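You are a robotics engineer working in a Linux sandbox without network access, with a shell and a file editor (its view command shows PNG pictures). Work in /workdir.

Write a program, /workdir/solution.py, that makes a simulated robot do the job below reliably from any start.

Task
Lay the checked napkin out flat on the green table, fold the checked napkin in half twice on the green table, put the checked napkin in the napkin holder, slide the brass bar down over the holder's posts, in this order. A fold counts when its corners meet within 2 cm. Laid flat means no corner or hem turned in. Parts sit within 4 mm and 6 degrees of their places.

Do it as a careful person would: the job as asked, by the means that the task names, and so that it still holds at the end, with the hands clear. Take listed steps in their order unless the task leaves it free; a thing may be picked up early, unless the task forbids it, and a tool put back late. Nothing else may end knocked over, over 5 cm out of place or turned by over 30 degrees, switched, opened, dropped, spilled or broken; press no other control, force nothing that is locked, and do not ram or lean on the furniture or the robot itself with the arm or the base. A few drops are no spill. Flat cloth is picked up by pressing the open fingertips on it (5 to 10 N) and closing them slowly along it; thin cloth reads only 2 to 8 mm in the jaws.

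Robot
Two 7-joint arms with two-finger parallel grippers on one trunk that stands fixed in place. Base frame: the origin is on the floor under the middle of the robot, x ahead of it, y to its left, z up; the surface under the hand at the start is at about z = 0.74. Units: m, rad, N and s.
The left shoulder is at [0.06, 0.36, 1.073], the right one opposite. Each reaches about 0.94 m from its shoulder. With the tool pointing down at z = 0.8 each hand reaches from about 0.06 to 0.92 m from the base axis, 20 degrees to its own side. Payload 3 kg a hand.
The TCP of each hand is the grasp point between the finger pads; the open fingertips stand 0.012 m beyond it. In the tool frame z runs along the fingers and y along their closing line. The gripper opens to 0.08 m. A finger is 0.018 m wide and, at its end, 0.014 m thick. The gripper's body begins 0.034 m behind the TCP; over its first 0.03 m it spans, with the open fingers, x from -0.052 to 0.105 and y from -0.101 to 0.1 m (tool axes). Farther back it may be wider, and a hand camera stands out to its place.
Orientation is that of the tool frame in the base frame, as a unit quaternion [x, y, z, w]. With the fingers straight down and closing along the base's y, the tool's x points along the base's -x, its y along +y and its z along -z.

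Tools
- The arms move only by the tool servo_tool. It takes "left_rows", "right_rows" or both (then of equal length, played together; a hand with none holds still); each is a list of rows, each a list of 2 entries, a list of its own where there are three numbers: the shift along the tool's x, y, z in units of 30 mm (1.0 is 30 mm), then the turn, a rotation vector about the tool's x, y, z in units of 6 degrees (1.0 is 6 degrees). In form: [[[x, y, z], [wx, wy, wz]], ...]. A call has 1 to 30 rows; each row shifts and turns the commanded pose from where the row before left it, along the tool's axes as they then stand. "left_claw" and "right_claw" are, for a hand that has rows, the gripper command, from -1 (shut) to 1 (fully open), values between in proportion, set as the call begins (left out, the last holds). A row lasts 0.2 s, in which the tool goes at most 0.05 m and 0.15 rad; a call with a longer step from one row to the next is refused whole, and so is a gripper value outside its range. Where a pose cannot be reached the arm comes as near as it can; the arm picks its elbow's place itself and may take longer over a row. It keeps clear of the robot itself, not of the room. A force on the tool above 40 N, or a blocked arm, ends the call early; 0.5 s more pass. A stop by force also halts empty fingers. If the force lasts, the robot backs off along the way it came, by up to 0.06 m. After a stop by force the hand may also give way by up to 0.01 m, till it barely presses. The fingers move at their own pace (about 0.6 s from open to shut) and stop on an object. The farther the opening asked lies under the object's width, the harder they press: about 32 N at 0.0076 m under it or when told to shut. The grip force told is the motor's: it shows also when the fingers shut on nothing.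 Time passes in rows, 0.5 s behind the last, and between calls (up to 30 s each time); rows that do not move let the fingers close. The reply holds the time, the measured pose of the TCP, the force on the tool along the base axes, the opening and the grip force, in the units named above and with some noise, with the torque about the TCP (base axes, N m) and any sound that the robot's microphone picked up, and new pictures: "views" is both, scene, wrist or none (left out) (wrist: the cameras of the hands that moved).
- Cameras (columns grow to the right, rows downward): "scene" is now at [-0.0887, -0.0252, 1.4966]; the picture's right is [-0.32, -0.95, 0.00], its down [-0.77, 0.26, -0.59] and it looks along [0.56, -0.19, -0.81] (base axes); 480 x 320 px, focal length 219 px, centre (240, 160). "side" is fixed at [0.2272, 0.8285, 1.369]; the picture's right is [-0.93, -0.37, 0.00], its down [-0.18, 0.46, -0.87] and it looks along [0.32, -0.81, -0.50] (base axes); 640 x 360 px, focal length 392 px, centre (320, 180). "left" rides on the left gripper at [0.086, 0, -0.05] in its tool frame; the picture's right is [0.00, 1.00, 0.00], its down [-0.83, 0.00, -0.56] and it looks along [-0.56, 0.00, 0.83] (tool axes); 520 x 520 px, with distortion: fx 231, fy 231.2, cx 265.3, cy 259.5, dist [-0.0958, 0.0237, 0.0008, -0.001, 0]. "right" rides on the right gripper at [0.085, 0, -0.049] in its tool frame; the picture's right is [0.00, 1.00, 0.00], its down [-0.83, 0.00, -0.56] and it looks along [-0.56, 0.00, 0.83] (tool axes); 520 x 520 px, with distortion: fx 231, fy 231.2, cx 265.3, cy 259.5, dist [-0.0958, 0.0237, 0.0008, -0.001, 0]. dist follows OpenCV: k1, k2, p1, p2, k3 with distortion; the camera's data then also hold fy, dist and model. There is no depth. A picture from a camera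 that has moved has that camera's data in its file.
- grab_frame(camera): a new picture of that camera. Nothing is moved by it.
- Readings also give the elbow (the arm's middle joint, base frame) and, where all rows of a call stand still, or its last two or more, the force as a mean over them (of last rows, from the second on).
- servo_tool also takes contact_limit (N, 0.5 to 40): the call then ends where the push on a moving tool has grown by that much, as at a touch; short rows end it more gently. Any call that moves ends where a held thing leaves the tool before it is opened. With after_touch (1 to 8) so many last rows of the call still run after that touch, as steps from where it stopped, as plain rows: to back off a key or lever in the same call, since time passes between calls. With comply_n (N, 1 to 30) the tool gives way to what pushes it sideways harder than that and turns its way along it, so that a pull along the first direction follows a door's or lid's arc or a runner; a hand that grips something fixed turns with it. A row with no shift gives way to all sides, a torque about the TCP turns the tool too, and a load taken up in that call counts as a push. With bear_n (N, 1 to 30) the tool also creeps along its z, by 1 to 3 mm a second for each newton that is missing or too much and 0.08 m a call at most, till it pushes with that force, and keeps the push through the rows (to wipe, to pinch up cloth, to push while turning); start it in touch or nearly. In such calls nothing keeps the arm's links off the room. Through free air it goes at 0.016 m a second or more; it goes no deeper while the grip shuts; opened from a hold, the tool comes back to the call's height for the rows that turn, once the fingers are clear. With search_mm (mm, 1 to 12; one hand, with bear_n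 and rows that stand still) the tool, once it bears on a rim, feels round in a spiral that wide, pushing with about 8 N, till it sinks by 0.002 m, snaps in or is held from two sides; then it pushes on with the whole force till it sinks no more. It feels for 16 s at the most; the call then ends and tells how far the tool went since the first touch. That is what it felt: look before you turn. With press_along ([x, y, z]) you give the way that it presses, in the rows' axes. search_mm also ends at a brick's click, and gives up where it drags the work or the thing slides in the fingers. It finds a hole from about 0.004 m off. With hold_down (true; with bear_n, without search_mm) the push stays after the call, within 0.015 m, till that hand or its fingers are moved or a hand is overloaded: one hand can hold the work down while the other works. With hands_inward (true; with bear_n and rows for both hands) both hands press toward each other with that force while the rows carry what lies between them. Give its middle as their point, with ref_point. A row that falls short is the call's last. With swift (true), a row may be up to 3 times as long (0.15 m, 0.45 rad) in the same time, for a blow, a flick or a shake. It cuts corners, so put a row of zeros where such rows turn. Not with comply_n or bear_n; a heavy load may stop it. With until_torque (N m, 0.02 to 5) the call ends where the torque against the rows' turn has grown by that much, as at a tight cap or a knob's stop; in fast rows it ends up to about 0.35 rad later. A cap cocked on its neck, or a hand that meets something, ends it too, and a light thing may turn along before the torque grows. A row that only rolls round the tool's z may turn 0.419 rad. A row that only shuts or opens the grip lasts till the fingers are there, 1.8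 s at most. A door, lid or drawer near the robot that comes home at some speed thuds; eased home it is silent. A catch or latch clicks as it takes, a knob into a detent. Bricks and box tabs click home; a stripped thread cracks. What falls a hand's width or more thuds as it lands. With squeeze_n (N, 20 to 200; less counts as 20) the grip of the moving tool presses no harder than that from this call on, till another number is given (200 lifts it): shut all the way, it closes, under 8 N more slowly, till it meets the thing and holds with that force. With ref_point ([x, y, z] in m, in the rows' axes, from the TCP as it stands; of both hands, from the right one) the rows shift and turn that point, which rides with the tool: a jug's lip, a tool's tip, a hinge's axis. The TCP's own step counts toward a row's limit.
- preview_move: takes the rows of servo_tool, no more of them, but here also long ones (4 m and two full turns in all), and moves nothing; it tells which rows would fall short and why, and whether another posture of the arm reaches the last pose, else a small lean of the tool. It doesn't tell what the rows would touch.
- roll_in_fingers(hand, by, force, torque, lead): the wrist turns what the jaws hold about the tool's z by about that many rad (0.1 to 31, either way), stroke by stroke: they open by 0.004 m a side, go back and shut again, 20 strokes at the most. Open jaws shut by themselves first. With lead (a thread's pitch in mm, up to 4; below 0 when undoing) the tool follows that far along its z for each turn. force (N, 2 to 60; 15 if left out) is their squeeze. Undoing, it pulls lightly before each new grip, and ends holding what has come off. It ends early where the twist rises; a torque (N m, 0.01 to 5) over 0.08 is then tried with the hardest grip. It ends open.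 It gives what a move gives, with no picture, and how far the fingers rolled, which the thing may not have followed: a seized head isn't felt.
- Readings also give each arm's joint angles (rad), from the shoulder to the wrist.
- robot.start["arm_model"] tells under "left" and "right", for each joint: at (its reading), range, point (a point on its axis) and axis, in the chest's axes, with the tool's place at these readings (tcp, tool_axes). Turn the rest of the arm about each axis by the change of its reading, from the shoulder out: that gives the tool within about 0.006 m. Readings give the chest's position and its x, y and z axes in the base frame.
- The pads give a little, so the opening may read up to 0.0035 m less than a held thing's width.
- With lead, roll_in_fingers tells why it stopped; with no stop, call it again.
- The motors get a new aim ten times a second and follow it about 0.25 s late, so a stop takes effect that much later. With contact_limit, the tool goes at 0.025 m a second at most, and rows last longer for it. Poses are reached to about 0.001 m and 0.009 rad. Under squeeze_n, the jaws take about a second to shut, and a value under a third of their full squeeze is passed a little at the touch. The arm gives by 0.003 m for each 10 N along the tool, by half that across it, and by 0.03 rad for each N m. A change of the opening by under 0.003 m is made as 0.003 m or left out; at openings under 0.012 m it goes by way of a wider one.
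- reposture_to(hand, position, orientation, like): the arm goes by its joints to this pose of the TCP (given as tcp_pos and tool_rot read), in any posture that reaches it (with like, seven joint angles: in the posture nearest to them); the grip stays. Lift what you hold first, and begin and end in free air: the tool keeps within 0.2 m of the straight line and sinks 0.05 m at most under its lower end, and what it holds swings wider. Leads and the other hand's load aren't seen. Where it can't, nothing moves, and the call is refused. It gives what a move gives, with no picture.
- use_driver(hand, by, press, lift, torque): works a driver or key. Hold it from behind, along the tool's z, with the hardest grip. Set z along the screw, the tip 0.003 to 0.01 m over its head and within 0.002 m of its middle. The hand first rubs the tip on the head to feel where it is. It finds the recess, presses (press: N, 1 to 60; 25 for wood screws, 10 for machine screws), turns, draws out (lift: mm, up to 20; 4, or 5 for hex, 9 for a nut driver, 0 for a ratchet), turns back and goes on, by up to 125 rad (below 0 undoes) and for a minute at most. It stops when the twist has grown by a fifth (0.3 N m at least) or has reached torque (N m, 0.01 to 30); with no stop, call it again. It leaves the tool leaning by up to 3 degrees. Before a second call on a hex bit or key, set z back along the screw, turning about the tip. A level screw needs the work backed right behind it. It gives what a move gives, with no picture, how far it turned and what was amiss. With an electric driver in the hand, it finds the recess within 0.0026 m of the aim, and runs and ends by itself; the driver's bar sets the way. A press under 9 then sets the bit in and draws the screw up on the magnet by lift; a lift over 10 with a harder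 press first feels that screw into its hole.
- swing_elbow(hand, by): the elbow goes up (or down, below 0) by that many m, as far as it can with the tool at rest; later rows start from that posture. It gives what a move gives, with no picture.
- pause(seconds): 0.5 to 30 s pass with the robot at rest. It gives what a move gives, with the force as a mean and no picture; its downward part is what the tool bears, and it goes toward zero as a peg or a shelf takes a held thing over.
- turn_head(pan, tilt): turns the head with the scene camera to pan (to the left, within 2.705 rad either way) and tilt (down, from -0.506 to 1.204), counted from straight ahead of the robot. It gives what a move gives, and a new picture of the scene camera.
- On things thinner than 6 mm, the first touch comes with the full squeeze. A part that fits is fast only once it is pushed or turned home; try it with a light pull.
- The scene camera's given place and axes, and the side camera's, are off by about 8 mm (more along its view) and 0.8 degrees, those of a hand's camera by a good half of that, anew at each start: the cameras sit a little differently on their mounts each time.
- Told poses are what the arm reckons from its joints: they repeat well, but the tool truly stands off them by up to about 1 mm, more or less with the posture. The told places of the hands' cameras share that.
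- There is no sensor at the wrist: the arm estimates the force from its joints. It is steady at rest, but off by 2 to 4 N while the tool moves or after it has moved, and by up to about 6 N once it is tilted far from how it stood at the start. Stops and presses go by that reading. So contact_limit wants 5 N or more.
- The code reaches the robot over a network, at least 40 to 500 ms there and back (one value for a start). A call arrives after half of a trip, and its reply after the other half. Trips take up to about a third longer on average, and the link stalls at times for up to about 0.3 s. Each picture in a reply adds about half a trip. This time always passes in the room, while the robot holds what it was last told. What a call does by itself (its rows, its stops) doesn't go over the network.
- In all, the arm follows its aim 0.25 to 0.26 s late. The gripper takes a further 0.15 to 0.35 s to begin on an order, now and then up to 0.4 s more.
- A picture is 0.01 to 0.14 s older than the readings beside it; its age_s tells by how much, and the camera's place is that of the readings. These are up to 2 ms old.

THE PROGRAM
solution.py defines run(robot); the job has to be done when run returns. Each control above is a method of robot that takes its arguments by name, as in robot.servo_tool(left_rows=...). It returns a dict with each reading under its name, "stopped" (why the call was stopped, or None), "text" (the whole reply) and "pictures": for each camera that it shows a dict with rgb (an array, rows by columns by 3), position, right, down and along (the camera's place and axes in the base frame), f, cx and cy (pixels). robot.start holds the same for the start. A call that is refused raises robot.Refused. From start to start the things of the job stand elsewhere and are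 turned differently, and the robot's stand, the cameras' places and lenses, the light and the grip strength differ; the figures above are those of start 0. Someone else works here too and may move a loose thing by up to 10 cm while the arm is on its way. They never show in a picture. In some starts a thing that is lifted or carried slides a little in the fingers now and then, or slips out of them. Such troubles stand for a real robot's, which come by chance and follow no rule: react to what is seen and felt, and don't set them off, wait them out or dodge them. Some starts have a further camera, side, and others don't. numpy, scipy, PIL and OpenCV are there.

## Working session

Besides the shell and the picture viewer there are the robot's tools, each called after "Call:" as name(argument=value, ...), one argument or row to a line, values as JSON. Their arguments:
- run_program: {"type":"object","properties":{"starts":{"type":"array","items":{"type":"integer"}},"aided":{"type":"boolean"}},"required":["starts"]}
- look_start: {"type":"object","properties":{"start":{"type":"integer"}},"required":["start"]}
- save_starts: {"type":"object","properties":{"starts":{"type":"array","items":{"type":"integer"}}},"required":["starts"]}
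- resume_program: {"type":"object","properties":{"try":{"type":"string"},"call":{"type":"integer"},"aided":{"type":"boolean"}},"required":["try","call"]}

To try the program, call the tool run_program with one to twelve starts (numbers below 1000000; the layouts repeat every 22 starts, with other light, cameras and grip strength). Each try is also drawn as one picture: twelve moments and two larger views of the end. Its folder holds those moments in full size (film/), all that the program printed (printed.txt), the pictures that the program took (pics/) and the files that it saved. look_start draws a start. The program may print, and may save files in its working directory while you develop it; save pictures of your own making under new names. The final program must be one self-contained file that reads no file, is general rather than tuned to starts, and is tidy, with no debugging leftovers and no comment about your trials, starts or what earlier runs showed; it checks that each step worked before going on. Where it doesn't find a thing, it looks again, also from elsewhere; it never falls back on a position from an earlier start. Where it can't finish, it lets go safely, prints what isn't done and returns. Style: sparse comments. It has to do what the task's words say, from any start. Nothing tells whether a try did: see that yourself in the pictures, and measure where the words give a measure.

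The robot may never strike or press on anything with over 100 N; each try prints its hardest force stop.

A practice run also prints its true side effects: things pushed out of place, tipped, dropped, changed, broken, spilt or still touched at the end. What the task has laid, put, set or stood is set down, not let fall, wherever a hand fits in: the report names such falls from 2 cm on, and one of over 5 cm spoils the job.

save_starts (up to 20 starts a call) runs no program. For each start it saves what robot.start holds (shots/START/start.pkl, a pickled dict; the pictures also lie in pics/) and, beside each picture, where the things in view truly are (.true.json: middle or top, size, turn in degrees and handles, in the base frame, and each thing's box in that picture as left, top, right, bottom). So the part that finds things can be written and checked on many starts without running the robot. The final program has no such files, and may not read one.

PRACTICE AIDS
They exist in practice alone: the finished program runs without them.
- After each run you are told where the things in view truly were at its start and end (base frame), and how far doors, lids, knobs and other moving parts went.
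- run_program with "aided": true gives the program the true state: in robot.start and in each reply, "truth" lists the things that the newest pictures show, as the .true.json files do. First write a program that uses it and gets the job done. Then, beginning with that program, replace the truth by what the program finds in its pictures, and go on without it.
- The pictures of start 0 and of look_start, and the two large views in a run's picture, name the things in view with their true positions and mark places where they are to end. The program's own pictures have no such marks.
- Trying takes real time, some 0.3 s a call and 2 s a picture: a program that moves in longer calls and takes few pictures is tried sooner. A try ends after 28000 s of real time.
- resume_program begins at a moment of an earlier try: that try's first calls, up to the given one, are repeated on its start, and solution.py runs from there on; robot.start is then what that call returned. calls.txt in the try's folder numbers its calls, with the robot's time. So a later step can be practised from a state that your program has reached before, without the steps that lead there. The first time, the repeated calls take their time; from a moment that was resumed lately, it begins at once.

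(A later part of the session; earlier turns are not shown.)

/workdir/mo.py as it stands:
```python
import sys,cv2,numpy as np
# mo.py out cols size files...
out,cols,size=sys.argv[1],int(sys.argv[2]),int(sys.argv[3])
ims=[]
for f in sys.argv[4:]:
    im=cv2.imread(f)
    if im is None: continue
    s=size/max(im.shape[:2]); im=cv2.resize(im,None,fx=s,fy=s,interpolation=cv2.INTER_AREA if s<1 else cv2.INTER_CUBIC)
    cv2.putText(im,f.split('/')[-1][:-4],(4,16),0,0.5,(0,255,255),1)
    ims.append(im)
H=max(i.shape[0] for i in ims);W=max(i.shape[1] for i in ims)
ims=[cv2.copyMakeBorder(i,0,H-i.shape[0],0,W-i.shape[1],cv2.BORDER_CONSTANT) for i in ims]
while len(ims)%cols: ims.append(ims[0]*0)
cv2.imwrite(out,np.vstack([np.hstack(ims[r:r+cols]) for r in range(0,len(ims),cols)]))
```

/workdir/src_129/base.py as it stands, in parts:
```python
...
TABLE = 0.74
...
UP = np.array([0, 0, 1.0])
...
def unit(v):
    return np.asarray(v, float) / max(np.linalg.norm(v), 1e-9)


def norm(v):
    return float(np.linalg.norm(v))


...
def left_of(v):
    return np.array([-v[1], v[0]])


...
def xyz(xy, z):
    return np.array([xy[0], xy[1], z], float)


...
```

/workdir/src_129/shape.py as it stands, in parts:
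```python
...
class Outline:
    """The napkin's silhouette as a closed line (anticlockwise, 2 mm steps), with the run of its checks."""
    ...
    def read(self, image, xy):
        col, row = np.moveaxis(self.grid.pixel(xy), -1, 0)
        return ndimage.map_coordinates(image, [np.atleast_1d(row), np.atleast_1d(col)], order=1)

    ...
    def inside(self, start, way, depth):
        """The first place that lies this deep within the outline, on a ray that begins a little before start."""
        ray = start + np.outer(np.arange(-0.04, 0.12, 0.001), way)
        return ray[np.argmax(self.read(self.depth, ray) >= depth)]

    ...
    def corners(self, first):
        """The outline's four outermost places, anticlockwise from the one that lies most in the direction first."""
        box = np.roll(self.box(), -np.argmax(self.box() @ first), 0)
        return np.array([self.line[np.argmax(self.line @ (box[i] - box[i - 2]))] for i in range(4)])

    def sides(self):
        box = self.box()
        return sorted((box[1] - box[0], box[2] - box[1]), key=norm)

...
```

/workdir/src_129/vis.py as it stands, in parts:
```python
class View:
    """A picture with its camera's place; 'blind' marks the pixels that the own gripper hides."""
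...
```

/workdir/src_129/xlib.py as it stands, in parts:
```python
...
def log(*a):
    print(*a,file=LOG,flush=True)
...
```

View /tmp/m.png

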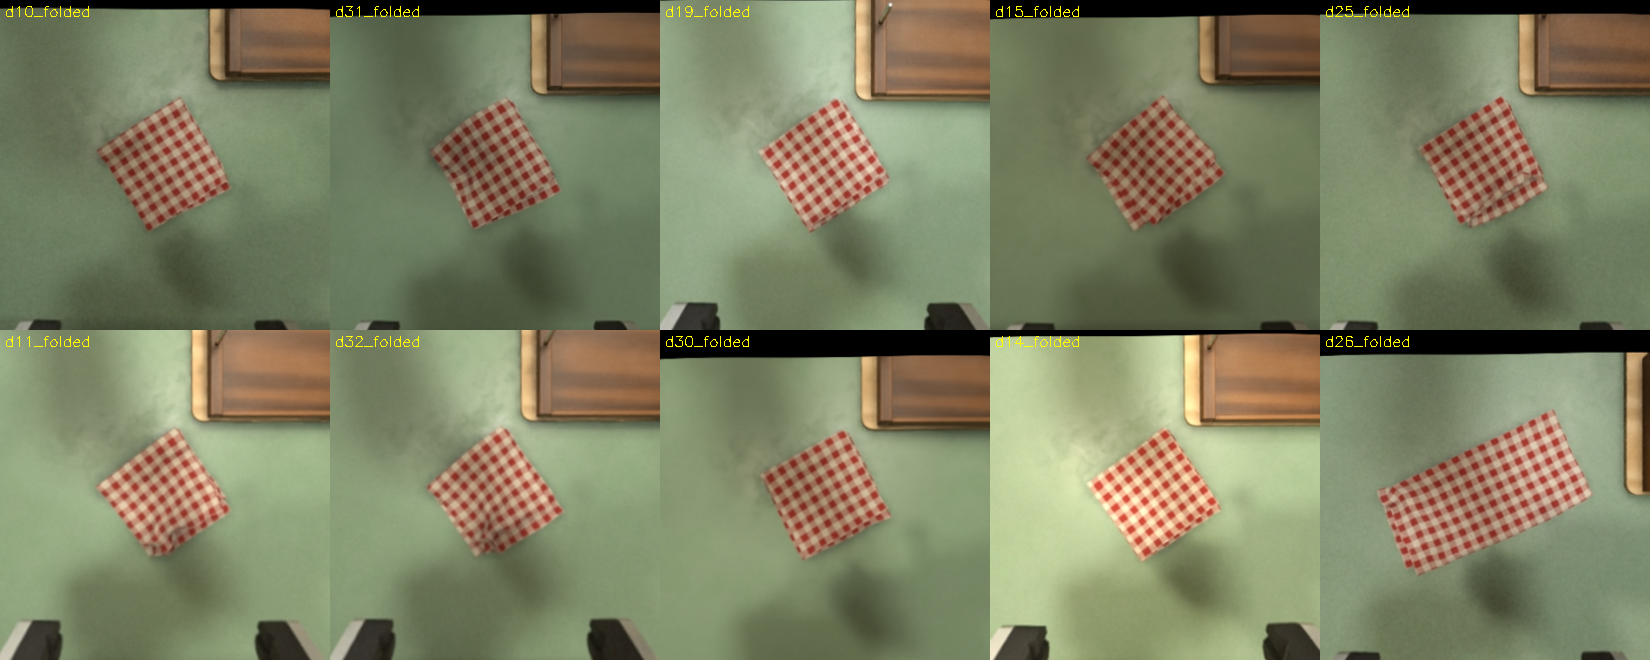

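```bash
cd /workdir; grep -n "^END" src_117/job.py src_128/job.py; ls runs | sed -n '/^118/,$p' | tr '\n' ' '; echo; for d in runs/119* runs/12[0-8]*; do v=$(grep -h "VARIANT" $d/log.txt | cut -c1-120); [ -n "$v" ] && { echo "$d $v"; grep -E "GAPS (loose|FOLDED)|^shut" $d/log.txt | tail -3 | cut -c1-170; }; done 2>/dev/null | head -90
```

```text
src_117/job.py:4:END, OVERHANG = (0.003, 0.052), 0.032
src_128/job.py:4:END, OVERHANG = (0.003, 0.052), 0.032
118_start0 118_start1 118_start10 118_start11 118_start2 118_start3 118_start4 118_start5 118_start6 118_start7 118_start8 118_start9 119_start10 120_start10 121_start10 122_start10 123_start10 124_start10 125_start10 126_start10 127_start10 128_start0 128_start1 128_start12 128_start13 128_start14 128_start15 128_start16 128_start17 128_start18 128_start19 128_start20 128_start21 129_start10 129_start11 129_start14 129_start16 129_start2 129_start3 129_start4 129_start5 129_start6 129_start7 129_start8 129_start9 
runs/119_start10 === VARIANT pl(j,END,20,0,back=False)
   GAPS FOLDED max 5 21[-5, -2, 0] 30[-3, -2, -1] top 0.757 at [0.569, -0.42]
shut t463 | l [ 0.457 -0.311  0.756] Fz18.6 g0.0024 33.2 | r [ 0.615 -0.575  0.756] Fz15.5 g0.0039 33.4
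runs/120_start10 === VARIANT pl(j,END,20,3,back=False)
   GAPS FOLDED max 5 21[-5, -2, 0] 30[-3, -2, -1] top 0.757 at [0.569, -0.42]
shut t468 | l [ 0.458 -0.311  0.755] Fz21.1 g0.0045 33.1 | r [ 0.615 -0.576  0.756] Fz19.7 g0.0039 32.9
runs/121_start10 === VARIANT pl(j,(.008,.057),20,0,back=False)
   GAPS FOLDED max 5 21[-5, -2, 0] 30[-3, -2, -1] top 0.757 at [0.569, -0.42]
shut t462 | l [ 0.462 -0.308  0.756] Fz16.7 g0.0054 4.0 | r [ 0.618 -0.575  0.756] Fz18.2 g0.0042 5.4
runs/122_start10 === VARIANT pl(j,(.008,.057),20,3,back=False)
   GAPS FOLDED max 5 21[-5, -2, 0] 30[-3, -2, -1] top 0.757 at [0.569, -0.42]
shut t467 | l [ 0.462 -0.308  0.756] Fz20.0 g0.006 6.5 | r [ 0.619 -0.575  0.756] Fz19.8 g0.0021 32.6
runs/123_start10 === VARIANT pl(j,(.012,.061),14,0,back=False)
   GAPS FOLDED max 5 21[-5, -2, 0] 30[-3, -2, -1] top 0.757 at [0.569, -0.42]
shut t463 | l [ 0.466 -0.304  0.756] Fz13.1 g0.0021 32.8 | r [ 0.622 -0.571  0.756] Fz12.3 g0.0042 3.3
runs/124_start10 === VARIANT f2(j,END,20,3)
shut t482 | l [ 0.564 -0.281  0.756] Fz17.6 g0.003 14.6 | r [ 0.642 -0.377  0.755] Fz19.4 g0.0093 33.0
   GAPS loose max 31 10[-7, 6, 21] 20[-28, 13, 19] 21[-21, 6, -2] 30[-3, 2, 0] 31[4, -5, -21] 32[25, -11, -19] top 0.762 at [0.756, -0.186]
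   GAPS FOLDED max 13 10[5, 4, 12] 20[-7, 9, 4] 21[-12, 5, -8] 30[-5, 1, 0] 31[-10, -3, -12] 32[2, -8, -4] top 0.755 at [0.755, -0.186]
runs/125_start10 === VARIANT f2(j,(.008,.055),20,3,.036)
shut t480 | l [ 0.566 -0.279  0.756] Fz17.4 g0.0021 32.4 | r [ 0.644 -0.375  0.756] Fz20.0 g0.0069 8.1
   GAPS loose max 64 10[-63, 10, 8] 30[-1, 2, -1] 31[62, -8, -9] top 0.772 at [0.747, -0.199]
   GAPS FOLDED max 61 10[-59, 14, 12] 30[-2, 1, -1] 31[57, -13, -13] top 0.772 at [0.749, -0.198]
runs/126_start10 === VARIANT f2(j,(.008,.055),14,0,.036)
shut t476 | l [ 0.566 -0.276  0.756] Fz9.9 g0.0021 11.3 | r [ 0.643 -0.374  0.756] Fz10.7 g0.0039 3.8
   GAPS loose max 63 10[-62, 8, 3] 30[-1, 2, -2] 31[61, -6, -5] top 0.772 at [0.749, -0.2]
   GAPS FOLDED max 59 10[-57, 18, 9] 30[-1, 2, -2] 31[56, -16, -11] top 0.774 at [0.751, -0.197]
runs/127_start10 === VARIANT f2(j,(.008,.055),18,3,.036)
shut t495 | l [ 0.565 -0.279  0.756] Fz18.6 g0.0126 32.9 | r [ 0.645 -0.374  0.755] Fz16.5 g0.0045 6.7
   GAPS loose max 110 10[-54, 16, 0] 21[-72, 83, 4] 30[0, 2, -3] 31[54, -14, -3] top 0.768 at [0.756, -0.194]
   GAPS FOLDED max 10 10[9, 5, 10] 30[0, 1, -1] 31[-8, -4, -11] top 0.763 at [0.757, -0.191]
```

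```bash
cd /workdir; sed -n '/def end_grips/,/def fold_strip/p' src_117/job.py; for d in runs/118_* runs/124_*; do grep -H -B3 -A4 -E "GAPS loose" $d/log.txt | grep -E "GAPS|folded" | cut -c1-200 | sed 's/runs\///; s/\/log.txt//'; done
```

```text
    def end_grips(self, shape):
        """Grips across the strip's near end, a place on that end before each, and the direction along the strip."""
        left, right = self.corners(shape)[:2]
        across = unit(right - left)
        along = left_of(across)
        edge = [shape.inside(p, along, 0) for p in (left + 0.022 * across, right - 0.016 * across)]
        grips = self.double_grip([p + np.mean(END) * along for p in edge], slide=np.ptp(END) / 2 * along)
        draw(shape, [], 'end', edge)  #dev
        return self.reachable(grips) and (grips, edge, along)

    def fold_over(self, shape, grips, edge, along):
        """Pushes the strip's near end against the inner fingers, so that both layers rise in one loop, and lays it on the far end."""
        if not self.pinch(grips, np.arange(np.ptp(END), 0.012, -0.012), 20, along):
            return False
        bot, across = self.bot, heading(self.chord())
        chord = np.mean([shape.inside(p + SIDE * along, -along, 0) - p for p in edge], 0) + 0.004 * left_of(along)
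        along, half, held = unit(chord), norm(chord) / 2, END[1]
        top, end = half - held - 0.015, 2 * half - held + 0.002
        way = ((held + 0.045, 0.05), (half - 0.02, top), (half + 0.02, top), (end - 0.035, 0.05), (end, 0.012))
        self.lay(self.abreast([(edge[0] + s * along, z, across) for s, z in way]), 0.02)
        self.napkin = np.mean(edge, 0) + 0.75 * chord
        self.let_go(HANDS, 0.03)
        gaps(bot, 'loose')  #dev
        tilt = tipped(2 * along)
        grips = {hand: (bot.tips(hand)[:2] - 0.03 * along, tilt * bot.rot(hand)) for hand in HANDS}
        bot.move(self.over(grips, 0.04), **claws(grips, 0.004))
        bot.move(self.over(grips, 0.02, 0.012), step=0.012)
        self.smooth(grips, along, 6)
        return True

    def fold_strip(self):
118_start1:   GAPS loose max 56 10[50, -1, -7] 20[56, 2, -10] 21[6, 4, -3] top 0.773 at [0.677, -0.283]
118_start10:   GAPS loose max 117 10[-40, 29, 13] 21[-73, 92, -10] 30[-1, 2, -2] 31[39, -27, -15] top 0.781 at [0.73, -0.225]
118_start3:   GAPS loose max 36 10[-3, 3, -5] 20[-31, 18, 16] 21[-28, 15, 21] 30[-13, 10, 17] 31[-10, 7, 22] 32[18, -8, 1] top 0.763 at [0.701, -0.255]
118_start4:   GAPS loose max 28 10[17, -21, -18] 20[17, -23, -18] 21[0, -1, 0] 30[19, -10, 2] 31[2, 11, 20] 32[2, 13, 20] top 0.762 at [0.677, -0.285]
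118_start5:   GAPS loose max 70 10[9, 13, 4] 20[-61, 21, 5] 21[-69, 8, 1] 30[-4, 6, 0] 31[-12, -7, -4] 32[57, -15, -5] top 0.766 at [0.675, -0.283]
118_start6:   GAPS loose max 32 10[-10, 11, -6] 20[-29, 14, 17] 21[-19, 3, 23] 30[-25, 7, 18] 31[-15, -3, 24] 32[4, -6, 1] top 0.765 at [0.729, -0.224]
118_start7:   GAPS loose max 69 21[52, -43, -15] 31[58, -38, -19] 32[6, 4, -4] top 0.779 at [0.695, -0.265]
118_start8:   GAPS loose max 66 20[-66, 2, 10] 30[-6, -2, 1] 32[60, -4, -9] top 0.767 at [0.722, -0.225]
118_start9:   GAPS loose max 17 21[3, -1, 1] 31[-14, 2, 12] 32[-17, 3, 11] top 0.771 at [0.679, -0.287]
124_start10:   GAPS loose max 31 10[-7, 6, 21] 20[-28, 13, 19] 21[-21, 6, -2] 30[-3, 2, 0] 31[4, -5, -21] 32[25, -11, -19] top 0.762 at [0.756, -0.186]
```

```bash
cd /workdir; ls runs/124_start10/*.png | tr '\n' ' '; grep "AT" runs/12[4-7]_start10/log.txt | cut -c1-200; python3 mo.py /tmp/m.png 4 400 runs/124_start10/s0*.png runs/125_start10/s0*.png
```

```text
runs/124_start10/d00_folded.png runs/124_start10/d01_folded.png runs/124_start10/d02_end.png runs/124_start10/d03_folded.png runs/124_start10/film.png runs/124_start10/s00_s.png runs/124_start10/s01_up.png runs/124_start10/s02_loose.png runs/124_start10/s03_end.png runs/124_start10/log.txt:   AT s [337, 39, 2] [4, 23, 2] [1, 17, 2] [335, 36, 1] tips [314, 589, 256] g 0.0798 0.0798
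runs/124_start10/log.txt:   AT up [332, 41, 2] [69, 17, 27] [69, 16, 16] [330, 38, 1] tips [70, -1, 20] g 0.003 0.003
runs/124_start10/log.txt:   AT loose [337, 39, 1] [329, 34, 22] [308, 30, 20] [334, 38, 1] tips [290, 12, 67] g 0.03 0.03
runs/124_start10/log.txt:   AT end [336, 40, 1] [340, 36, 13] [328, 32, 5] [331, 40, 1] tips [313, 590, 258] g 0.0795 0.0798
runs/125_start10/log.txt:   AT s [336, 38, 2] [4, 25, 2] [1, 19, 2] [335, 35, 1] tips [319, 587, 256] g 0.0798 0.0798
runs/125_start10/log.txt:   AT up [330, 40, 2] [53, 22, 11] [2, 7, 2] [329, 37, 1] tips [74, 0, 20] g 0.0021 0.0018
runs/125_start10/log.txt:   AT loose [332, 39, 2] [268, 37, 10] [136, -76, 2] [331, 37, 1] tips [287, 13, 67] g 0.03 0.03
runs/125_start10/log.txt:   AT end [331, 42, 3] [270, 35, 15] [136, -82, 2] [329, 41, 2] tips [316, 589, 257] g 0.0798 0.0801
runs/126_start10/log.txt:   AT s [336, 38, 2] [4, 25, 2] [1, 19, 2] [335, 35, 1] tips [319, 587, 256] g 0.0798 0.0798
runs/126_start10/log.txt:   AT up [333, 38, 2] [63, 25, 11] [0, 6, 2] [332, 36, 1] tips [73, 0, 26] g 0.0021 0.0018
runs/126_start10/log.txt:   AT loose [333, 38, 3] [270, 38, 6] [140, -92, 1] [332, 36, 1] tips [288, 13, 66] g 0.0303 0.03
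runs/126_start10/log.txt:   AT end [329, 46, 4] [270, 35, 13] [145, -104, 2] [328, 44, 2] tips [321, 587, 257] g 0.0801 0.0801
runs/127_start10/log.txt:   AT s [337, 39, 2] [4, 23, 2] [1, 17, 2] [335, 37, 1] tips [314, 590, 257] g 0.0798 0.0798
runs/127_start10/log.txt:   AT slid [334, 40, 2] [16, 21, 1] [12, 15, 0] [332, 38, 1] tips [38, -2, 5] g 0.0309 0.0306
runs/127_start10/log.txt:   AT bared [334, 40, 2] [5, 21, 3] [7, 17, 2] [332, 38, 1] tips [40, 0, 22] g 0.0309 0.0303
runs/127_start10/log.txt:   AT up [330, 41, 2] [64, 21, 14] [30, 4, 1] [331, 39, 1] tips [73, 0, 20] g 0.0126 0.0027
runs/127_start10/log.txt:   AT loose [331, 41, 4] [275, 32, 4] [193, -41, 8] [331, 39, 1] tips [288, 12, 66] g 0.0297 0.03
runs/127_start10/log.txt:   AT end [327, 46, 2] [335, 40, 12] [204, -43, 5] [327, 44, 1] tips [315, 591, 256] g 0.0801 0.0801
```

View /tmp/m.png

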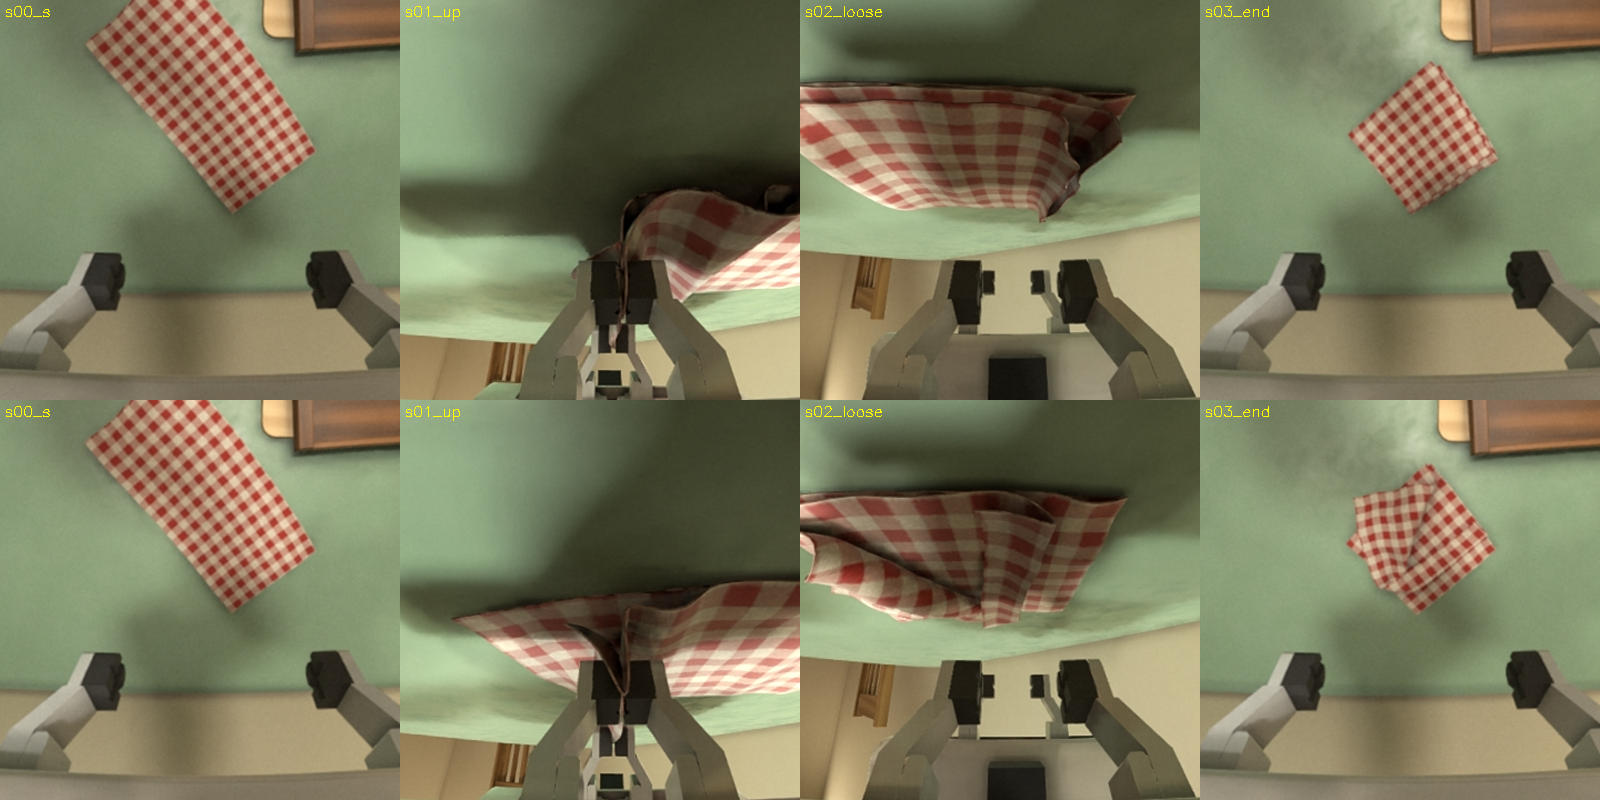

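```bash
cd /workdir; cat > t24.py <<'E'
import sys,glob,pickle,re,numpy as np
src=''.join(l for p in ['base','vis','shape','hands','parts','station'] for l in open(f'src/{p}.py') if '#dev' not in l)
exec(src)
np.set_printoptions(precision=0,suppress=True,linewidth=200)
def load(f):
    d=pickle.load(open(f,'rb')); t=d.pop('truth'); v=View.__new__(View); v.__dict__.update(d); v.rgb=v.rgb.astype(np.float32)
    n=next((x for x in t or [] if x['name']=='checked napkin' and 'centre' in x),None)
    if n is None: return None,None
    return Outline(v,np.array(n['centre'][:2]),TABLE+.002,[np.array(p) for p in ((0,0),(0,.01),(.01,.01),(.01,0))]),n
if __name__=='__main__':
  for d in sys.argv[1:]:
    fs=sorted(glob.glob(d+'/k*_folded.pkl')); L=[load(f) for f in fs]
    for (a,na),(b,nb),f in zip(L,L[1:],fs[1:]):
        if a and b and norm(a.sides()[1])>.3 and norm(b.sides()[1])<.25:
            c=a.corners(-U-W); across=unit(c[1]-c[0]); along=left_of(across); o=c[0]
            ends=lambda s,m:[[1000*(s.inside(o+w*across+q*along,sg*along,0)-o)@along for w in (.025,.085,.15)] for q,sg in ((m,1),(.36,-1))]
            A,B=np.array(ends(a,0)),np.array(ends(b,.14))
            g=lambda n:((np.array(n['own_corners'])-xyz(o,TABLE))@np.c_[xyz(along,0),xyz(across,0),UP]*1000).round().astype(int)
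            ka,kb=g(na),g(nb); i=np.argsort(ka[:,0])
            print(f.split('/')[1],'mid',A.mean(0),'crease',B[0],'far',A[1],'->',B[1],'| before',*ka[i].tolist(),'after',*kb[i].tolist())
E
python3 t24.py runs/129_start* runs/118_start* runs/124_start10
```

```text
129_start10 mid [168. 167. 199.] crease [170. 174. 179.] far [338. 338. 400.] -> [347. 348. 252.] | before [0, -1, 1] [6, 5, 1] [318, -15, 23] [335, -10, 1] after [341, -16, 8] [333, -6, 15] [320, -23, 6] [325, -17, 1]
129_start10 mid [168. 170. 172.] crease [171. 174. 182.] far [340. 340. 344.] -> [358. 356. 337.] | before [-1, -3, 1] [8, 7, 1] [320, -3, 14] [339, -6, 1] after [350, -10, 13] [332, 1, 15] [327, -10, 5] [335, -4, 1]
129_start11 mid [170. 171. 170.] crease [165. 166. 169.] far [338. 340. 339.] -> [338. 338. 336.] | before [2, 2, 1] [3, 0, 11] [332, -10, 1] [333, -7, 1] after [322, -15, 10] [337, -14, 11] [336, -7, 1] [333, -8, 1]
129_start14 mid [170. 170. 171.] crease [166. 168. 177.] far [339. 339. 342.] -> [340. 339. 330.] | before [0, -1, 5] [9, -6, 9] [332, -9, 1] [336, -13, 1] after [324, -15, 9] [339, -13, 3] [331, -12, 1] [334, -14, 1]
129_start16 mid [167. 168. 171.] crease [170. 174. 178.] far [336. 337. 342.] -> [352. 353. 336.] | before [0, -3, 2] [2, -4, 1] [324, -9, 1] [335, -4, 5] after [346, -6, 10] [325, -2, 21] [324, -12, 1] [332, -5, 1]
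129_start3 mid [166. 169. 169.] crease [170. 172. 175.] far [336. 337. 338.] -> [350. 347. 342.] | before [1, -2, 2] [2, -2, 1] [332, -10, 4] [333, -6, 1] after [351, -12, 5] [337, -14, 10] [321, -18, 1] [322, -13, 1]
129_start4 mid [168. 169. 171.] crease [165. 168. 181.] far [337. 337. 342.] -> [356. 352. 345.] | before [0, -3, 3] [5, 1, 1] [327, -12, 1] [333, -3, 1] after [355, -6, 1] [323, -5, 17] [326, -6, 1] [328, 1, 1]
129_start6 mid [166. 168. 165.] crease [161. 161. 100.] far [334. 336. 331.] -> [333. 333. 320.] | before [1, -3, 1] [1, -3, 2] [330, -14, 5] [332, -15, 7] after [312, -18, 19] [326, -17, 17] [327, -17, 2] [334, -14, 3]
129_start7 mid [170. 168. 168.] crease [160. 166. 175.] far [341. 337. 338.] -> [339. 340. 333.] | before [0, -4, 1] [12, -2, 1] [332, 1, 1] [343, 2, 1] after [331, -19, 13] [306, -19, 5] [327, -2, 1] [337, 2, 1]
118_start1 mid [168. 169. 168.] crease [177. 182. 188.] far [337. 337. 338.] -> [358. 366. 359.] | before [3, -1, 7] [23, 15, 1] [319, 3, 16] [335, 6, 2] after [352, 3, 4] [218, 119, 10] [326, 5, 2] [333, 8, 1]
118_start10 mid [168. 170. 168.] crease [171. 167. 174.] far [337. 339. 337.] -> [351. 340. 333.] | before [0, -1, 2] [3, -5, 2] [334, -16, 1] [335, -18, 2] after [235, 107, 3] [342, 2, 15] [337, -11, 2] [338, -13, 3]
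118_start3 mid [167. 168. 200.] crease [163. 164. 168.] far [336. 338. 400.] -> [334. 339. 331.] | before [-1, 0, 1] [5, -9, 1] [331, -13, 1] [333, -18, 6] after [323, 0, 11] [332, -6, 9] [331, -13, 1] [333, -17, 4]
118_start4 mid [165. 170. 201.] crease [165. 167. 170.] far [336. 339. 400.] -> [339. 338. 336.] | before [-5, 8, 1] [-1, -3, 1] [328, -15, 1] [329, -17, 1] after [331, 3, 13] [336, -4, 13] [326, -14, 1] [325, -16, 1]
118_start5 mid [168. 169. 169.] crease [168. 165. 165.] far [334. 338. 339.] -> [339. 336. 333.] | before [0, -3, 1] [4, 9, 1] [328, -8, 1] [333, -16, 1] after [341, 1, 1] [335, 11, 6] [330, -7, 1] [334, -12, 1]
118_start6 mid [164. 166. 199.] crease [163. 165. 169.] far [331. 333. 400.] -> [334. 340. 337.] | before [0, -1, 1] [4, -7, 1] [317, -7, 1] [329, -19, 3] after [321, -6, 13] [322, -11, 13] [326, -8, 1] [335, -15, 9]
118_start7 mid [166. 167. 201.] crease [158. 139. 173.] far [334. 336. 400.] -> [333. 337. 288.] | before [0, -3, 1] [7, 3, 15] [327, -27, 4] [333, -19, 1] after [129, 114, 1] [285, 21, 15] [325, -24, 5] [331, -20, 1]
118_start8 mid [170. 167. 167.] crease [183. 187. 192.] far [339. 336. 335.] -> [351. 357. 360.] | before [6, 0, 18] [22, 11, 1] [333, 2, 2] [338, 4, 1] after [348, 2, 3] [193, 120, 14] [339, -9, 1] [342, -7, 1]
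118_start9 mid [169. 170. 201.] crease [175. 179. 185.] far [340. 338. 400.] -> [334. 337. 303.] | before [1, 0, 8] [5, -10, 4] [327, -12, 1] [334, -14, 3] after [206, 62, 14] [327, -7, 18] [325, -14, 1] [329, -15, 2]
124_start10 mid [168. 170. 169.] crease [162. 165. 100.] far [337. 340. 339.] -> [340. 341. 334.] | before [-1, 1, 2] [2, -4, 2] [333, -13, 1] [336, -16, 2] after [327, -9, 5] [339, -12, 13] [330, -17, 1] [335, -17, 1]
```

```bash
cd /workdir; for s in 3 4 6 7 16 10 11 14; do echo "== $s"; grep -m1 -B12 -A3 "GAPS loose" runs/129_start$s/log.txt | grep -vE "GAPS|K call" | sed -E 's/\[ ?[0-9.-]+ +[0-9.-]+ +([0-9.]+) *\]/\1/g' | cut -c1-150; done
```

```text
== 3
folded? 0.1732 0.3446 fill 0.963
   smooth 0.72
   off [-2.055 -1.97 ] 2.8856462174257302
touch3 [ 24. -19.] [1. 0.] t267 | l 0.756 Fz14.3 g0.0549 0.1 | r 0.756 Fz14.5 g0.0546 0.1
touch2 [ 29. -23.] [2. 2.] t271 | l 0.756 Fz15.5 g0.0422 0.0 | r 0.756 Fz15.6 g0.0422 0.0
touch1 [ 27. -27.] [0. 0.] t274 | l 0.757 Fz15.4 g0.0307 0.0 | r 0.756 Fz15.6 g0.031 0.1
touch2 [ 27. -30.] [0. 0.] t278 | l 0.757 Fz16.6 g0.0189 0.0 | r 0.756 Fz17.3 g0.0177 0.0
shut t279 | l 0.757 Fz15.7 g0.0031 25.8 | r 0.756 Fz17.7 g0.0037 26.2
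lift t281 | l 0.776 Fz-0.9 g0.0031 26.0 | r 0.779 Fz-1.0 g0.0034 25.6
laid t285 | l 0.768 Fz-1.0 g0.0031 25.7 | r 0.766 Fz2.5 g0.0034 25.9
touch2 [ 39. -29.] [ 0. -0.] t300 | l 0.759 Fz7.4 g0.004 0.2 | r 0.757 Fz7.2 g0.004 0.4
smoothed t307 | l 0.761 Fz4.9 g0.08 0.1 | r 0.758 Fz6.0 g0.08 0.7
   part 0.75 0.71 0.774 90.23013545213998
== 4
folded? 0.1719 0.3434 fill 0.967
   smooth 0.69
   off [-0.32 -3.06] 3.2927125583020143
touch6 [-24. -18.] [0. 0.] t807 | l 0.755 Fz13.7 g0.0546 0.0 | r 0.755 Fz17.2 g0.0548 0.1
   !! 435 servo_tool 809.0 stopped in row 4 (left hand): the held thing left the tool; the commanded pose is now the measured one
touch2 [-27. -22.] [0. 0.] t812 | l 0.756 Fz13.5 g0.0428 0.2 | r 0.755 Fz16.2 g0.0428 0.0
touch2 [-35. -27.] [-1.  0.] t816 | l 0.756 Fz14.8 g0.0294 0.0 | r 0.755 Fz16.1 g0.03 0.1
touch1 [-37. -31.] [0. 0.] t819 | l 0.756 Fz14.2 g0.0189 0.1 | r 0.755 Fz14.0 g0.0189 0.1
shut t821 | l 0.756 Fz16.7 g0.0042 13.0 | r 0.755 Fz14.2 g0.0032 38.2
lift t822 | l 0.775 Fz-1.7 g0.0029 8.3 | r 0.778 Fz-1.5 g0.0032 38.3
laid t826 | l 0.769 Fz0.7 g0.0029 8.9 | r 0.767 Fz2.6 g0.0032 38.0
touch1 [-38. -35.] [0. 0.] t836 | l 0.759 Fz5.4 g0.004 0.2 | r 0.756 Fz5.1 g0.0042 0.0
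smoothed t843 | l 0.759 Fz6.7 g0.0798 0.9 | r 0.758 Fz6.3 g0.0798 0.0
   part 0.78 0.76 0.774 90.12594984805139
== 6
folded? 0.1739 0.3444 fill 0.955
   smooth 0.75
   off [-1.979 -3.406] 2.5729638016248515
touch6 [ 22. -16.] [0. 0.] t459 | l 0.755 Fz15.4 g0.0546 0.1 | r 0.755 Fz15.3 g0.0546 0.0
touch2 [ 28. -17.] [0. 0.] t462 | l 0.755 Fz17.5 g0.0423 0.0 | r 0.755 Fz14.4 g0.042 0.1
touch1 [ 30. -24.] [0. 0.] t465 | l 0.755 Fz15.6 g0.0314 0.0 | r 0.755 Fz16.7 g0.0297 0.0
touch1 [ 30. -26.] [0. 0.] t467 | l 0.756 Fz14.4 g0.0179 0.1 | r 0.755 Fz16.4 g0.0185 0.0
shut t472 | l 0.756 Fz17.6 g0.012 22.5 | r 0.755 Fz17.0 g0.0118 20.0
lift t473 | l 0.774 Fz0.3 g0.0045 5.4 | r 0.778 Fz-0.6 g0.0025 24.4
laid t477 | l 0.768 Fz1.1 g0.0045 4.9 | r 0.765 Fz0.6 g0.0025 23.9
touch1 [ 41. -28.] [-0.  0.] t486 | l 0.758 Fz6.6 g0.0031 0.0 | r 0.756 Fz5.3 g0.0031 0.0
smoothed t493 | l 0.759 Fz5.2 g0.0801 0.5 | r 0.757 Fz5.9 g0.0801 0.2
   part 0.72 0.69 0.774 89.86992699851814
== 7
folded? 0.1718 0.3450 fill 0.967
   smooth 0.75
   off [-1.485 -0.06 ] 3.7572318223347807
touch4 [ 22. -20.] [-1.  0.] t396 | l 0.756 Fz13.6 g0.0549 0.1 | r 0.755 Fz14.2 g0.0549 0.0
touch1 [ 27. -24.] [-0.  0.] t398 | l 0.755 Fz14.9 g0.0426 0.0 | r 0.755 Fz13.8 g0.0432 1.7
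   !! 214 servo_tool 399.8 stopped in row 4 (right hand): the held thing left the tool; the commanded pose is now the measured one
touch2 [ 31. -31.] [0. 0.] t403 | l 0.756 Fz13.4 g0.0309 0.4 | r 0.755 Fz15.9 g0.0306 0.2
touch1 [ 30. -40.] [0. 0.] t406 | l 0.756 Fz13.7 g0.018 0.0 | r 0.755 Fz17.4 g0.0174 0.0
shut t408 | l 0.756 Fz13.5 g0.0039 32.7 | r 0.755 Fz17.6 g0.0033 33.0
lift t409 | l 0.776 Fz-0.9 g0.0027 33.1 | r 0.779 Fz1.1 g0.0024 32.7
laid t414 | l 0.767 Fz0.7 g0.0027 32.6 | r 0.769 Fz3.8 g0.0024 33.0
touch2 [ 41. -47.] [0. 0.] t426 | l 0.758 Fz5.1 g0.0036 0.2 | r 0.757 Fz4.9 g0.0039 0.1
smoothed t432 | l 0.76 Fz7.1 g0.0801 0.1 | r 0.759 Fz6.8 g0.0801 1.0
   part 0.75 0.79 0.774 90.0928334990742
== 16
folded? 0.1734 0.3436 fill 0.973
   smooth 0.74
   off [ 1.593 -3.221] 2.982159472043918
touch4 [ 22. -17.] [0. 0.] t616 | l 0.755 Fz13.4 g0.0548 0.1 | r 0.755 Fz16.7 g0.055 0.1
touch2 [ 26. -19.] [0. 0.] t618 | l 0.755 Fz15.8 g0.0428 0.0 | r 0.755 Fz14.6 g0.0428 0.1
touch2 [ 32. -26.] [ 0. -2.] t623 | l 0.755 Fz16.8 g0.031 0.1 | r 0.755 Fz15.4 g0.03 0.1
touch1 [ 36. -28.] [0. 0.] t626 | l 0.755 Fz14.9 g0.0182 0.1 | r 0.755 Fz15.6 g0.0192 0.1
shut t628 | l 0.756 Fz14.2 g0.0036 16.8 | r 0.755 Fz19.9 g0.0028 14.8
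lift t629 | l 0.773 Fz-0.8 g0.0028 14.2 | r 0.779 Fz1.0 g0.0028 15.4
laid t634 | l 0.767 Fz-0.4 g0.003 13.1 | r 0.766 Fz2.8 g0.003 16.1
touch5 [ 34. -46.] [0. 0.] t647 | l 0.758 Fz5.7 g0.004 0.1 | r 0.757 Fz5.4 g0.004 0.1
smoothed t653 | l 0.759 Fz5.0 g0.08 0.1 | r 0.758 Fz6.1 g0.08 0.7
   part 0.70 0.74 0.774 89.9879981184199
== 10
folded? 0.1742 0.3467 fill 0.959
   smooth 0.73
   off [ 0.62  -1.033] 2.261879410641086
touch5 [ 25. -19.] [0. 0.] t307 | l 0.755 Fz15.1 g0.0546 0.1 | r 0.755 Fz17.2 g0.0546 0.0
touch1 [ 29. -19.] [0. 0.] t309 | l 0.755 Fz14.7 g0.0423 0.1 | r 0.755 Fz15.2 g0.0423 0.1
touch2 [ 41. -26.] [0. 0.] t314 | l 0.755 Fz15.9 g0.0303 0.1 | r 0.755 Fz16.5 g0.0297 0.1
touch1 [ 47. -26.] [ 0. -1.] t316 | l 0.755 Fz15.9 g0.018 0.1 | r 0.755 Fz15.0 g0.0195 0.0
shut t318 | l 0.756 Fz16.0 g0.0027 13.0 | r 0.755 Fz15.2 g0.0033 12.4
lift t320 | l 0.773 Fz0.7 g0.0027 12.9 | r 0.779 Fz-2.6 g0.0024 9.5
laid t324 | l 0.767 Fz1.4 g0.0027 13.6 | r 0.765 Fz1.5 g0.0027 9.7
touch2 [ 34. -36.] [0. 0.] t335 | l 0.758 Fz4.9 g0.0036 0.1 | r 0.756 Fz5.2 g0.0033 0.3
smoothed t341 | l 0.759 Fz8.1 g0.0801 0.1 | r 0.757 Fz6.0 g0.0798 0.2
   part 0.71 0.68 0.774 90.0132086439866
== 11
folded? 0.1730 0.3443 fill 0.963
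   smooth 0.75
   off [ 1.295 -2.234] 3.2516106654910857
touch5 [ 23. -16.] [0. 0.] t889 | l 0.755 Fz13.8 g0.0546 0.1 | r 0.754 Fz14.3 g0.0546 0.0
touch1 [ 27. -20.] [0. 0.] t892 | l 0.755 Fz15.5 g0.0422 0.0 | r 0.755 Fz16.3 g0.0425 0.1
touch1 [ 32. -24.] [0. 0.] t895 | l 0.755 Fz15.6 g0.031 0.1 | r 0.755 Fz16.8 g0.0304 0.1
touch2 [ 30. -34.] [0. 0.] t899 | l 0.756 Fz16.3 g0.018 0.1 | r 0.755 Fz15.2 g0.0195 0.2
shut t904 | l 0.756 Fz17.1 g0.004 43.3 | r 0.755 Fz16.6 g0.0118 41.8
lift t906 | l 0.773 Fz-1.5 g0.0037 42.8 | r 0.778 Fz-2.5 g0.0043 9.6
laid t910 | l 0.767 Fz0.6 g0.0037 43.2 | r 0.767 Fz-0.5 g0.0043 9.5
touch1 [ 42. -38.] [0. 0.] t922 | l 0.759 Fz5.0 g0.0034 0.1 | r 0.756 Fz6.0 g0.0034 0.0
smoothed t929 | l 0.759 Fz7.9 g0.08 0.1 | r 0.757 Fz7.2 g0.08 0.0
   part 0.74 0.76 0.774 90.10897744633034
== 14
folded? 0.1736 0.3452 fill 0.967
   smooth 0.73
   off [ 1.062 -3.02 ] 2.5093508603392465
touch6 [ 22. -19.] [0. 0.] t386 | l 0.755 Fz16.0 g0.0548 0.0 | r 0.755 Fz14.0 g0.0548 0.0
touch1 [ 25. -21.] [0. 0.] t389 | l 0.755 Fz14.1 g0.0422 0.1 | r 0.755 Fz16.1 g0.0426 0.1
touch1 [ 24. -25.] [0. 0.] t391 | l 0.755 Fz14.6 g0.031 0.1 | r 0.755 Fz15.4 g0.03 0.1
touch1 [ 24. -28.] [0. 0.] t394 | l 0.756 Fz15.9 g0.0178 0.0 | r 0.756 Fz15.2 g0.0188 0.1
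shut t399 | l 0.756 Fz17.5 g0.0102 42.1 | r 0.756 Fz15.5 g0.0086 30.7
lift t400 | l 0.774 Fz3.3 g0.0086 35.7 | r 0.778 Fz0.9 g0.0043 12.6
laid t405 | l 0.767 Fz2.4 g0.0089 35.7 | r 0.765 Fz0.1 g0.0043 13.9
touch3 [ 34. -32.] [0. 0.] t419 | l 0.758 Fz5.5 g0.0036 0.2 | r 0.757 Fz4.8 g0.004 0.1
smoothed t425 | l 0.759 Fz6.3 g0.0799 0.1 | r 0.757 Fz6.0 g0.0799 1.1
   part 0.75 0.77 0.774 90.31891497870828
```

```bash
cd /workdir; cat > t25.py <<'E'
exec(open('t24.py').read().split("if __name__")[0])
for d in sys.argv[1:]:
    fs=sorted(glob.glob(d+'/k*_folded.pkl')); L=[load(f) for f in fs]
    lo=[np.array(eval(l.split(' at ')[1])) for l in open(d+'/log.txt') if 'GAPS loose' in l]
    for (a,na),(b,nb),f in zip(L,L[1:],fs[1:]):
        if a and b and norm(a.sides()[1])>.3 and norm(b.sides()[1])<.25:
            c=a.corners(-U-W); across=unit(c[1]-c[0]); along=left_of(across); o=c[0]
            g=lambda p:(np.array(p[:2])-o)@np.c_[along,across]*1000
            print(f.split('/')[1],g(na['centre']),g(lo.pop(0)) if lo else 0,g(nb['centre']),nb['size'] if 'size' in nb else '')
print(nb)
E
python3 t25.py runs/129_start* runs/118_start[3456] runs/124_start10
```

```text
129_start10 [169.  68.] [256.  63.] [258.  62.] 
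129_start10 [170.  74.] [262.  71.] [261.  72.] 
129_start11 [170.  71.] [256.  66.] [254.  65.] 
129_start14 [170.  68.] [254.  64.] [254.  63.] 
129_start16 [167.  71.] [255.  68.] [259.  68.] 
129_start3 [169.  70.] [253.  63.] [258.  63.] 
129_start4 [169.  73.] [260.  68.] [260.  74.] 
129_start6 [168.  65.] [253.  60.] [250.  59.] 
129_start7 [170.  75.] [256.  71.] [254.  71.] 
118_start3 [169.  67.] [253.  66.] [251.  67.] 
118_start4 [168.  68.] [255.  68.] [255.  70.] 
118_start5 [168.  71.] [254.  71.] [255.  71.] 
118_start6 [168.  65.] [252.  66.] [252.  67.] 
124_start10 [169.  66.] [256.  62.] [255.  62.] 
{'name': 'checked napkin', 'centre': [0.755, -0.186, 0.742], 'corners': [[0.872, -0.207, 0.741], [0.776, -0.076, 0.753], [0.635, -0.183, 0.741], [0.739, -0.305, 0.743]], 'top_z': 0.755, 'own_corners': [[0.77, -0.075, 0.741], [0.776, -0.076, 0.753], [0.768, -0.086, 0.745], [0.766, -0.078, 0.741]], 'lies_open': 0.27}
```

```bash
cd /workdir; for s in 3 16 11 14 6 4; do n=$(grep -m1 -B1 "GAPS loose" runs/129_start$s/log.txt | head -1 | grep -o "t[0-9]*" | tail -1); echo $s $n; done; ls runs/129_start3/pics | head -50 | tr '\n' ' '; grep -n grab runs/129_start3/calls.txt | sed -n 18,34p | cut -c1-80
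```

```text
3 t285
16 t634
11 t910
14 t405
6 t477
4 t826
000_left.json 000_left.png 000_right.json 000_right.png 000_scene.json 000_scene.png 000_side.json 000_side.png 004_right.json 004_right.png 006_right.json 006_right.png 009_right.json 009_right.png 013_right.json 013_right.png 016_right.json 016_right.png 018_right.json 018_right.png 021_right.json 021_right.png 023_right.json 023_right.png 026_right.json 026_right.png 028_right.json 028_right.png 049_right.json 049_right.png 066_right.json 066_right.png 095_right.json 095_right.png 117_right.json 117_right.png 132_right.json 132_right.png 154_right.json 154_right.png 166_right.json 166_right.png 191_right.json 191_right.png 206_right.json 206_right.png 208_right.json 208_right.png 210_right.json 210_right.png 158:158 292.1 s grab_frame
171:171 312.7 s grab_frame
173:173 316.2 s grab_frame
175:175 319.3 s grab_frame
177:177 321.9 s grab_frame
179:179 327.2 s grab_frame
192:192 359.0 s grab_frame
204:204 382.3 s grab_frame
229:229 429.6 s grab_frame
253:253 471.6 s grab_frame
269:269 495.4 s grab_frame
280:280 513.3 s grab_frame
300:300 552.6 s grab_frame
322:322 596.1 s grab_frame
343:343 634.8 s grab_frame
357:357 655.6 s grab_frame
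373:373 689.4 s grab_frame
```

```bash
cd /workdir; for d in $(ls -d runs/1[12][0-9]_start* | grep -E "runs/(11[0-8]|128|129)_"); do f=$(ls $d 2>/dev/null| grep -m1 FLAT); n=$(ls $d | grep -c "^d[0-9]"); sh=$(grep SURVEY $d/log.txt 2>/dev/null | head -9 | awk '{printf "%d ", $4*100}'); [ -n "$sh" ] && echo "${d##*start} ${d:5:3} ${f:1:2} /$n  $sh"; done | sort -n -s -k1,1
```

```text
0 118  /46  24 55 52 63 67 81 63 73 67 
0 128 11 /37  24 42 51 52 54 54 55 73 100 
1 118 40 /46  27 29 45 42 42 53 69 64 65 
1 128 08 /39  27 38 47 45 84 75 95 103 53 
2 118  /36  27 42 45 44 51 48 82 72 31 
2 129 25 /30  27 34 40 37 45 42 54 65 61 
3 118 08 /16  30 35 42 46 52 90 78 103 
3 129 06 /31  30 48 51 58 73 103 28 33 45 
4 118 07 /15  27 31 43 66 78 100 102 
4 129 27 /34  27 40 40 48 51 58 74 69 82 
5 118 12 /20  28 39 46 46 58 69 86 94 86 
5 129  /22  28 61 38 38 30 25 22 22 22 
6 118 31 /39  24 34 30 33 32 36 43 48 48 
6 129 15 /30  24 31 46 38 39 29 43 43 84 
7 118 12 /36  32 52 43 40 33 33 31 54 83 
7 129 11 /29  32 42 44 46 74 72 72 75 99 
8 118 37 /43  27 46 38 35 34 34 28 28 32 
8 129  /27  27 33 28 26 29 41 38 59 54 
9 118 31 /42  24 34 32 31 71 69 66 88 99 
9 129  /24  24 32 27 27 25 33 33 29 31 
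10 118 13 /40  31 54 62 46 56 60 62 79 80 
10 129 07 /34  31 42 42 39 89 75 101 27 28 
11 118  /38  28 29 29 31 34 41 41 36 39 
11 129 26 /34  28 43 41 59 50 48 62 54 37 
12 128  /47  27 41 34 49 31 29 40 36 45 
13 128 12 /31  26 38 44 45 86 80 88 97 86 
14 128  /39  30 40 38 34 35 37 23 37 46 
14 129 10 /18  30 41 40 75 65 74 66 82 94 
15 128 24 /42  31 37 43 43 64 71 71 67 85 
16 128  /43  23 56 55 51 50 48 24 23 47 
16 129 21 /32  23 31 39 31 30 50 44 67 72 
17 128 36 /41  30 50 59 54 46 44 47 45 33 
18 128 16 /31  28 58 26 29 30 32 34 32 30 
19 128 32 /35  29 38 41 42 36 51 51 41 56 
20 128 12 /33  24 36 32 62 58 61 61 43 48 
21 128 21 /38  21 37 34 65 78 90 97 92 78 
```

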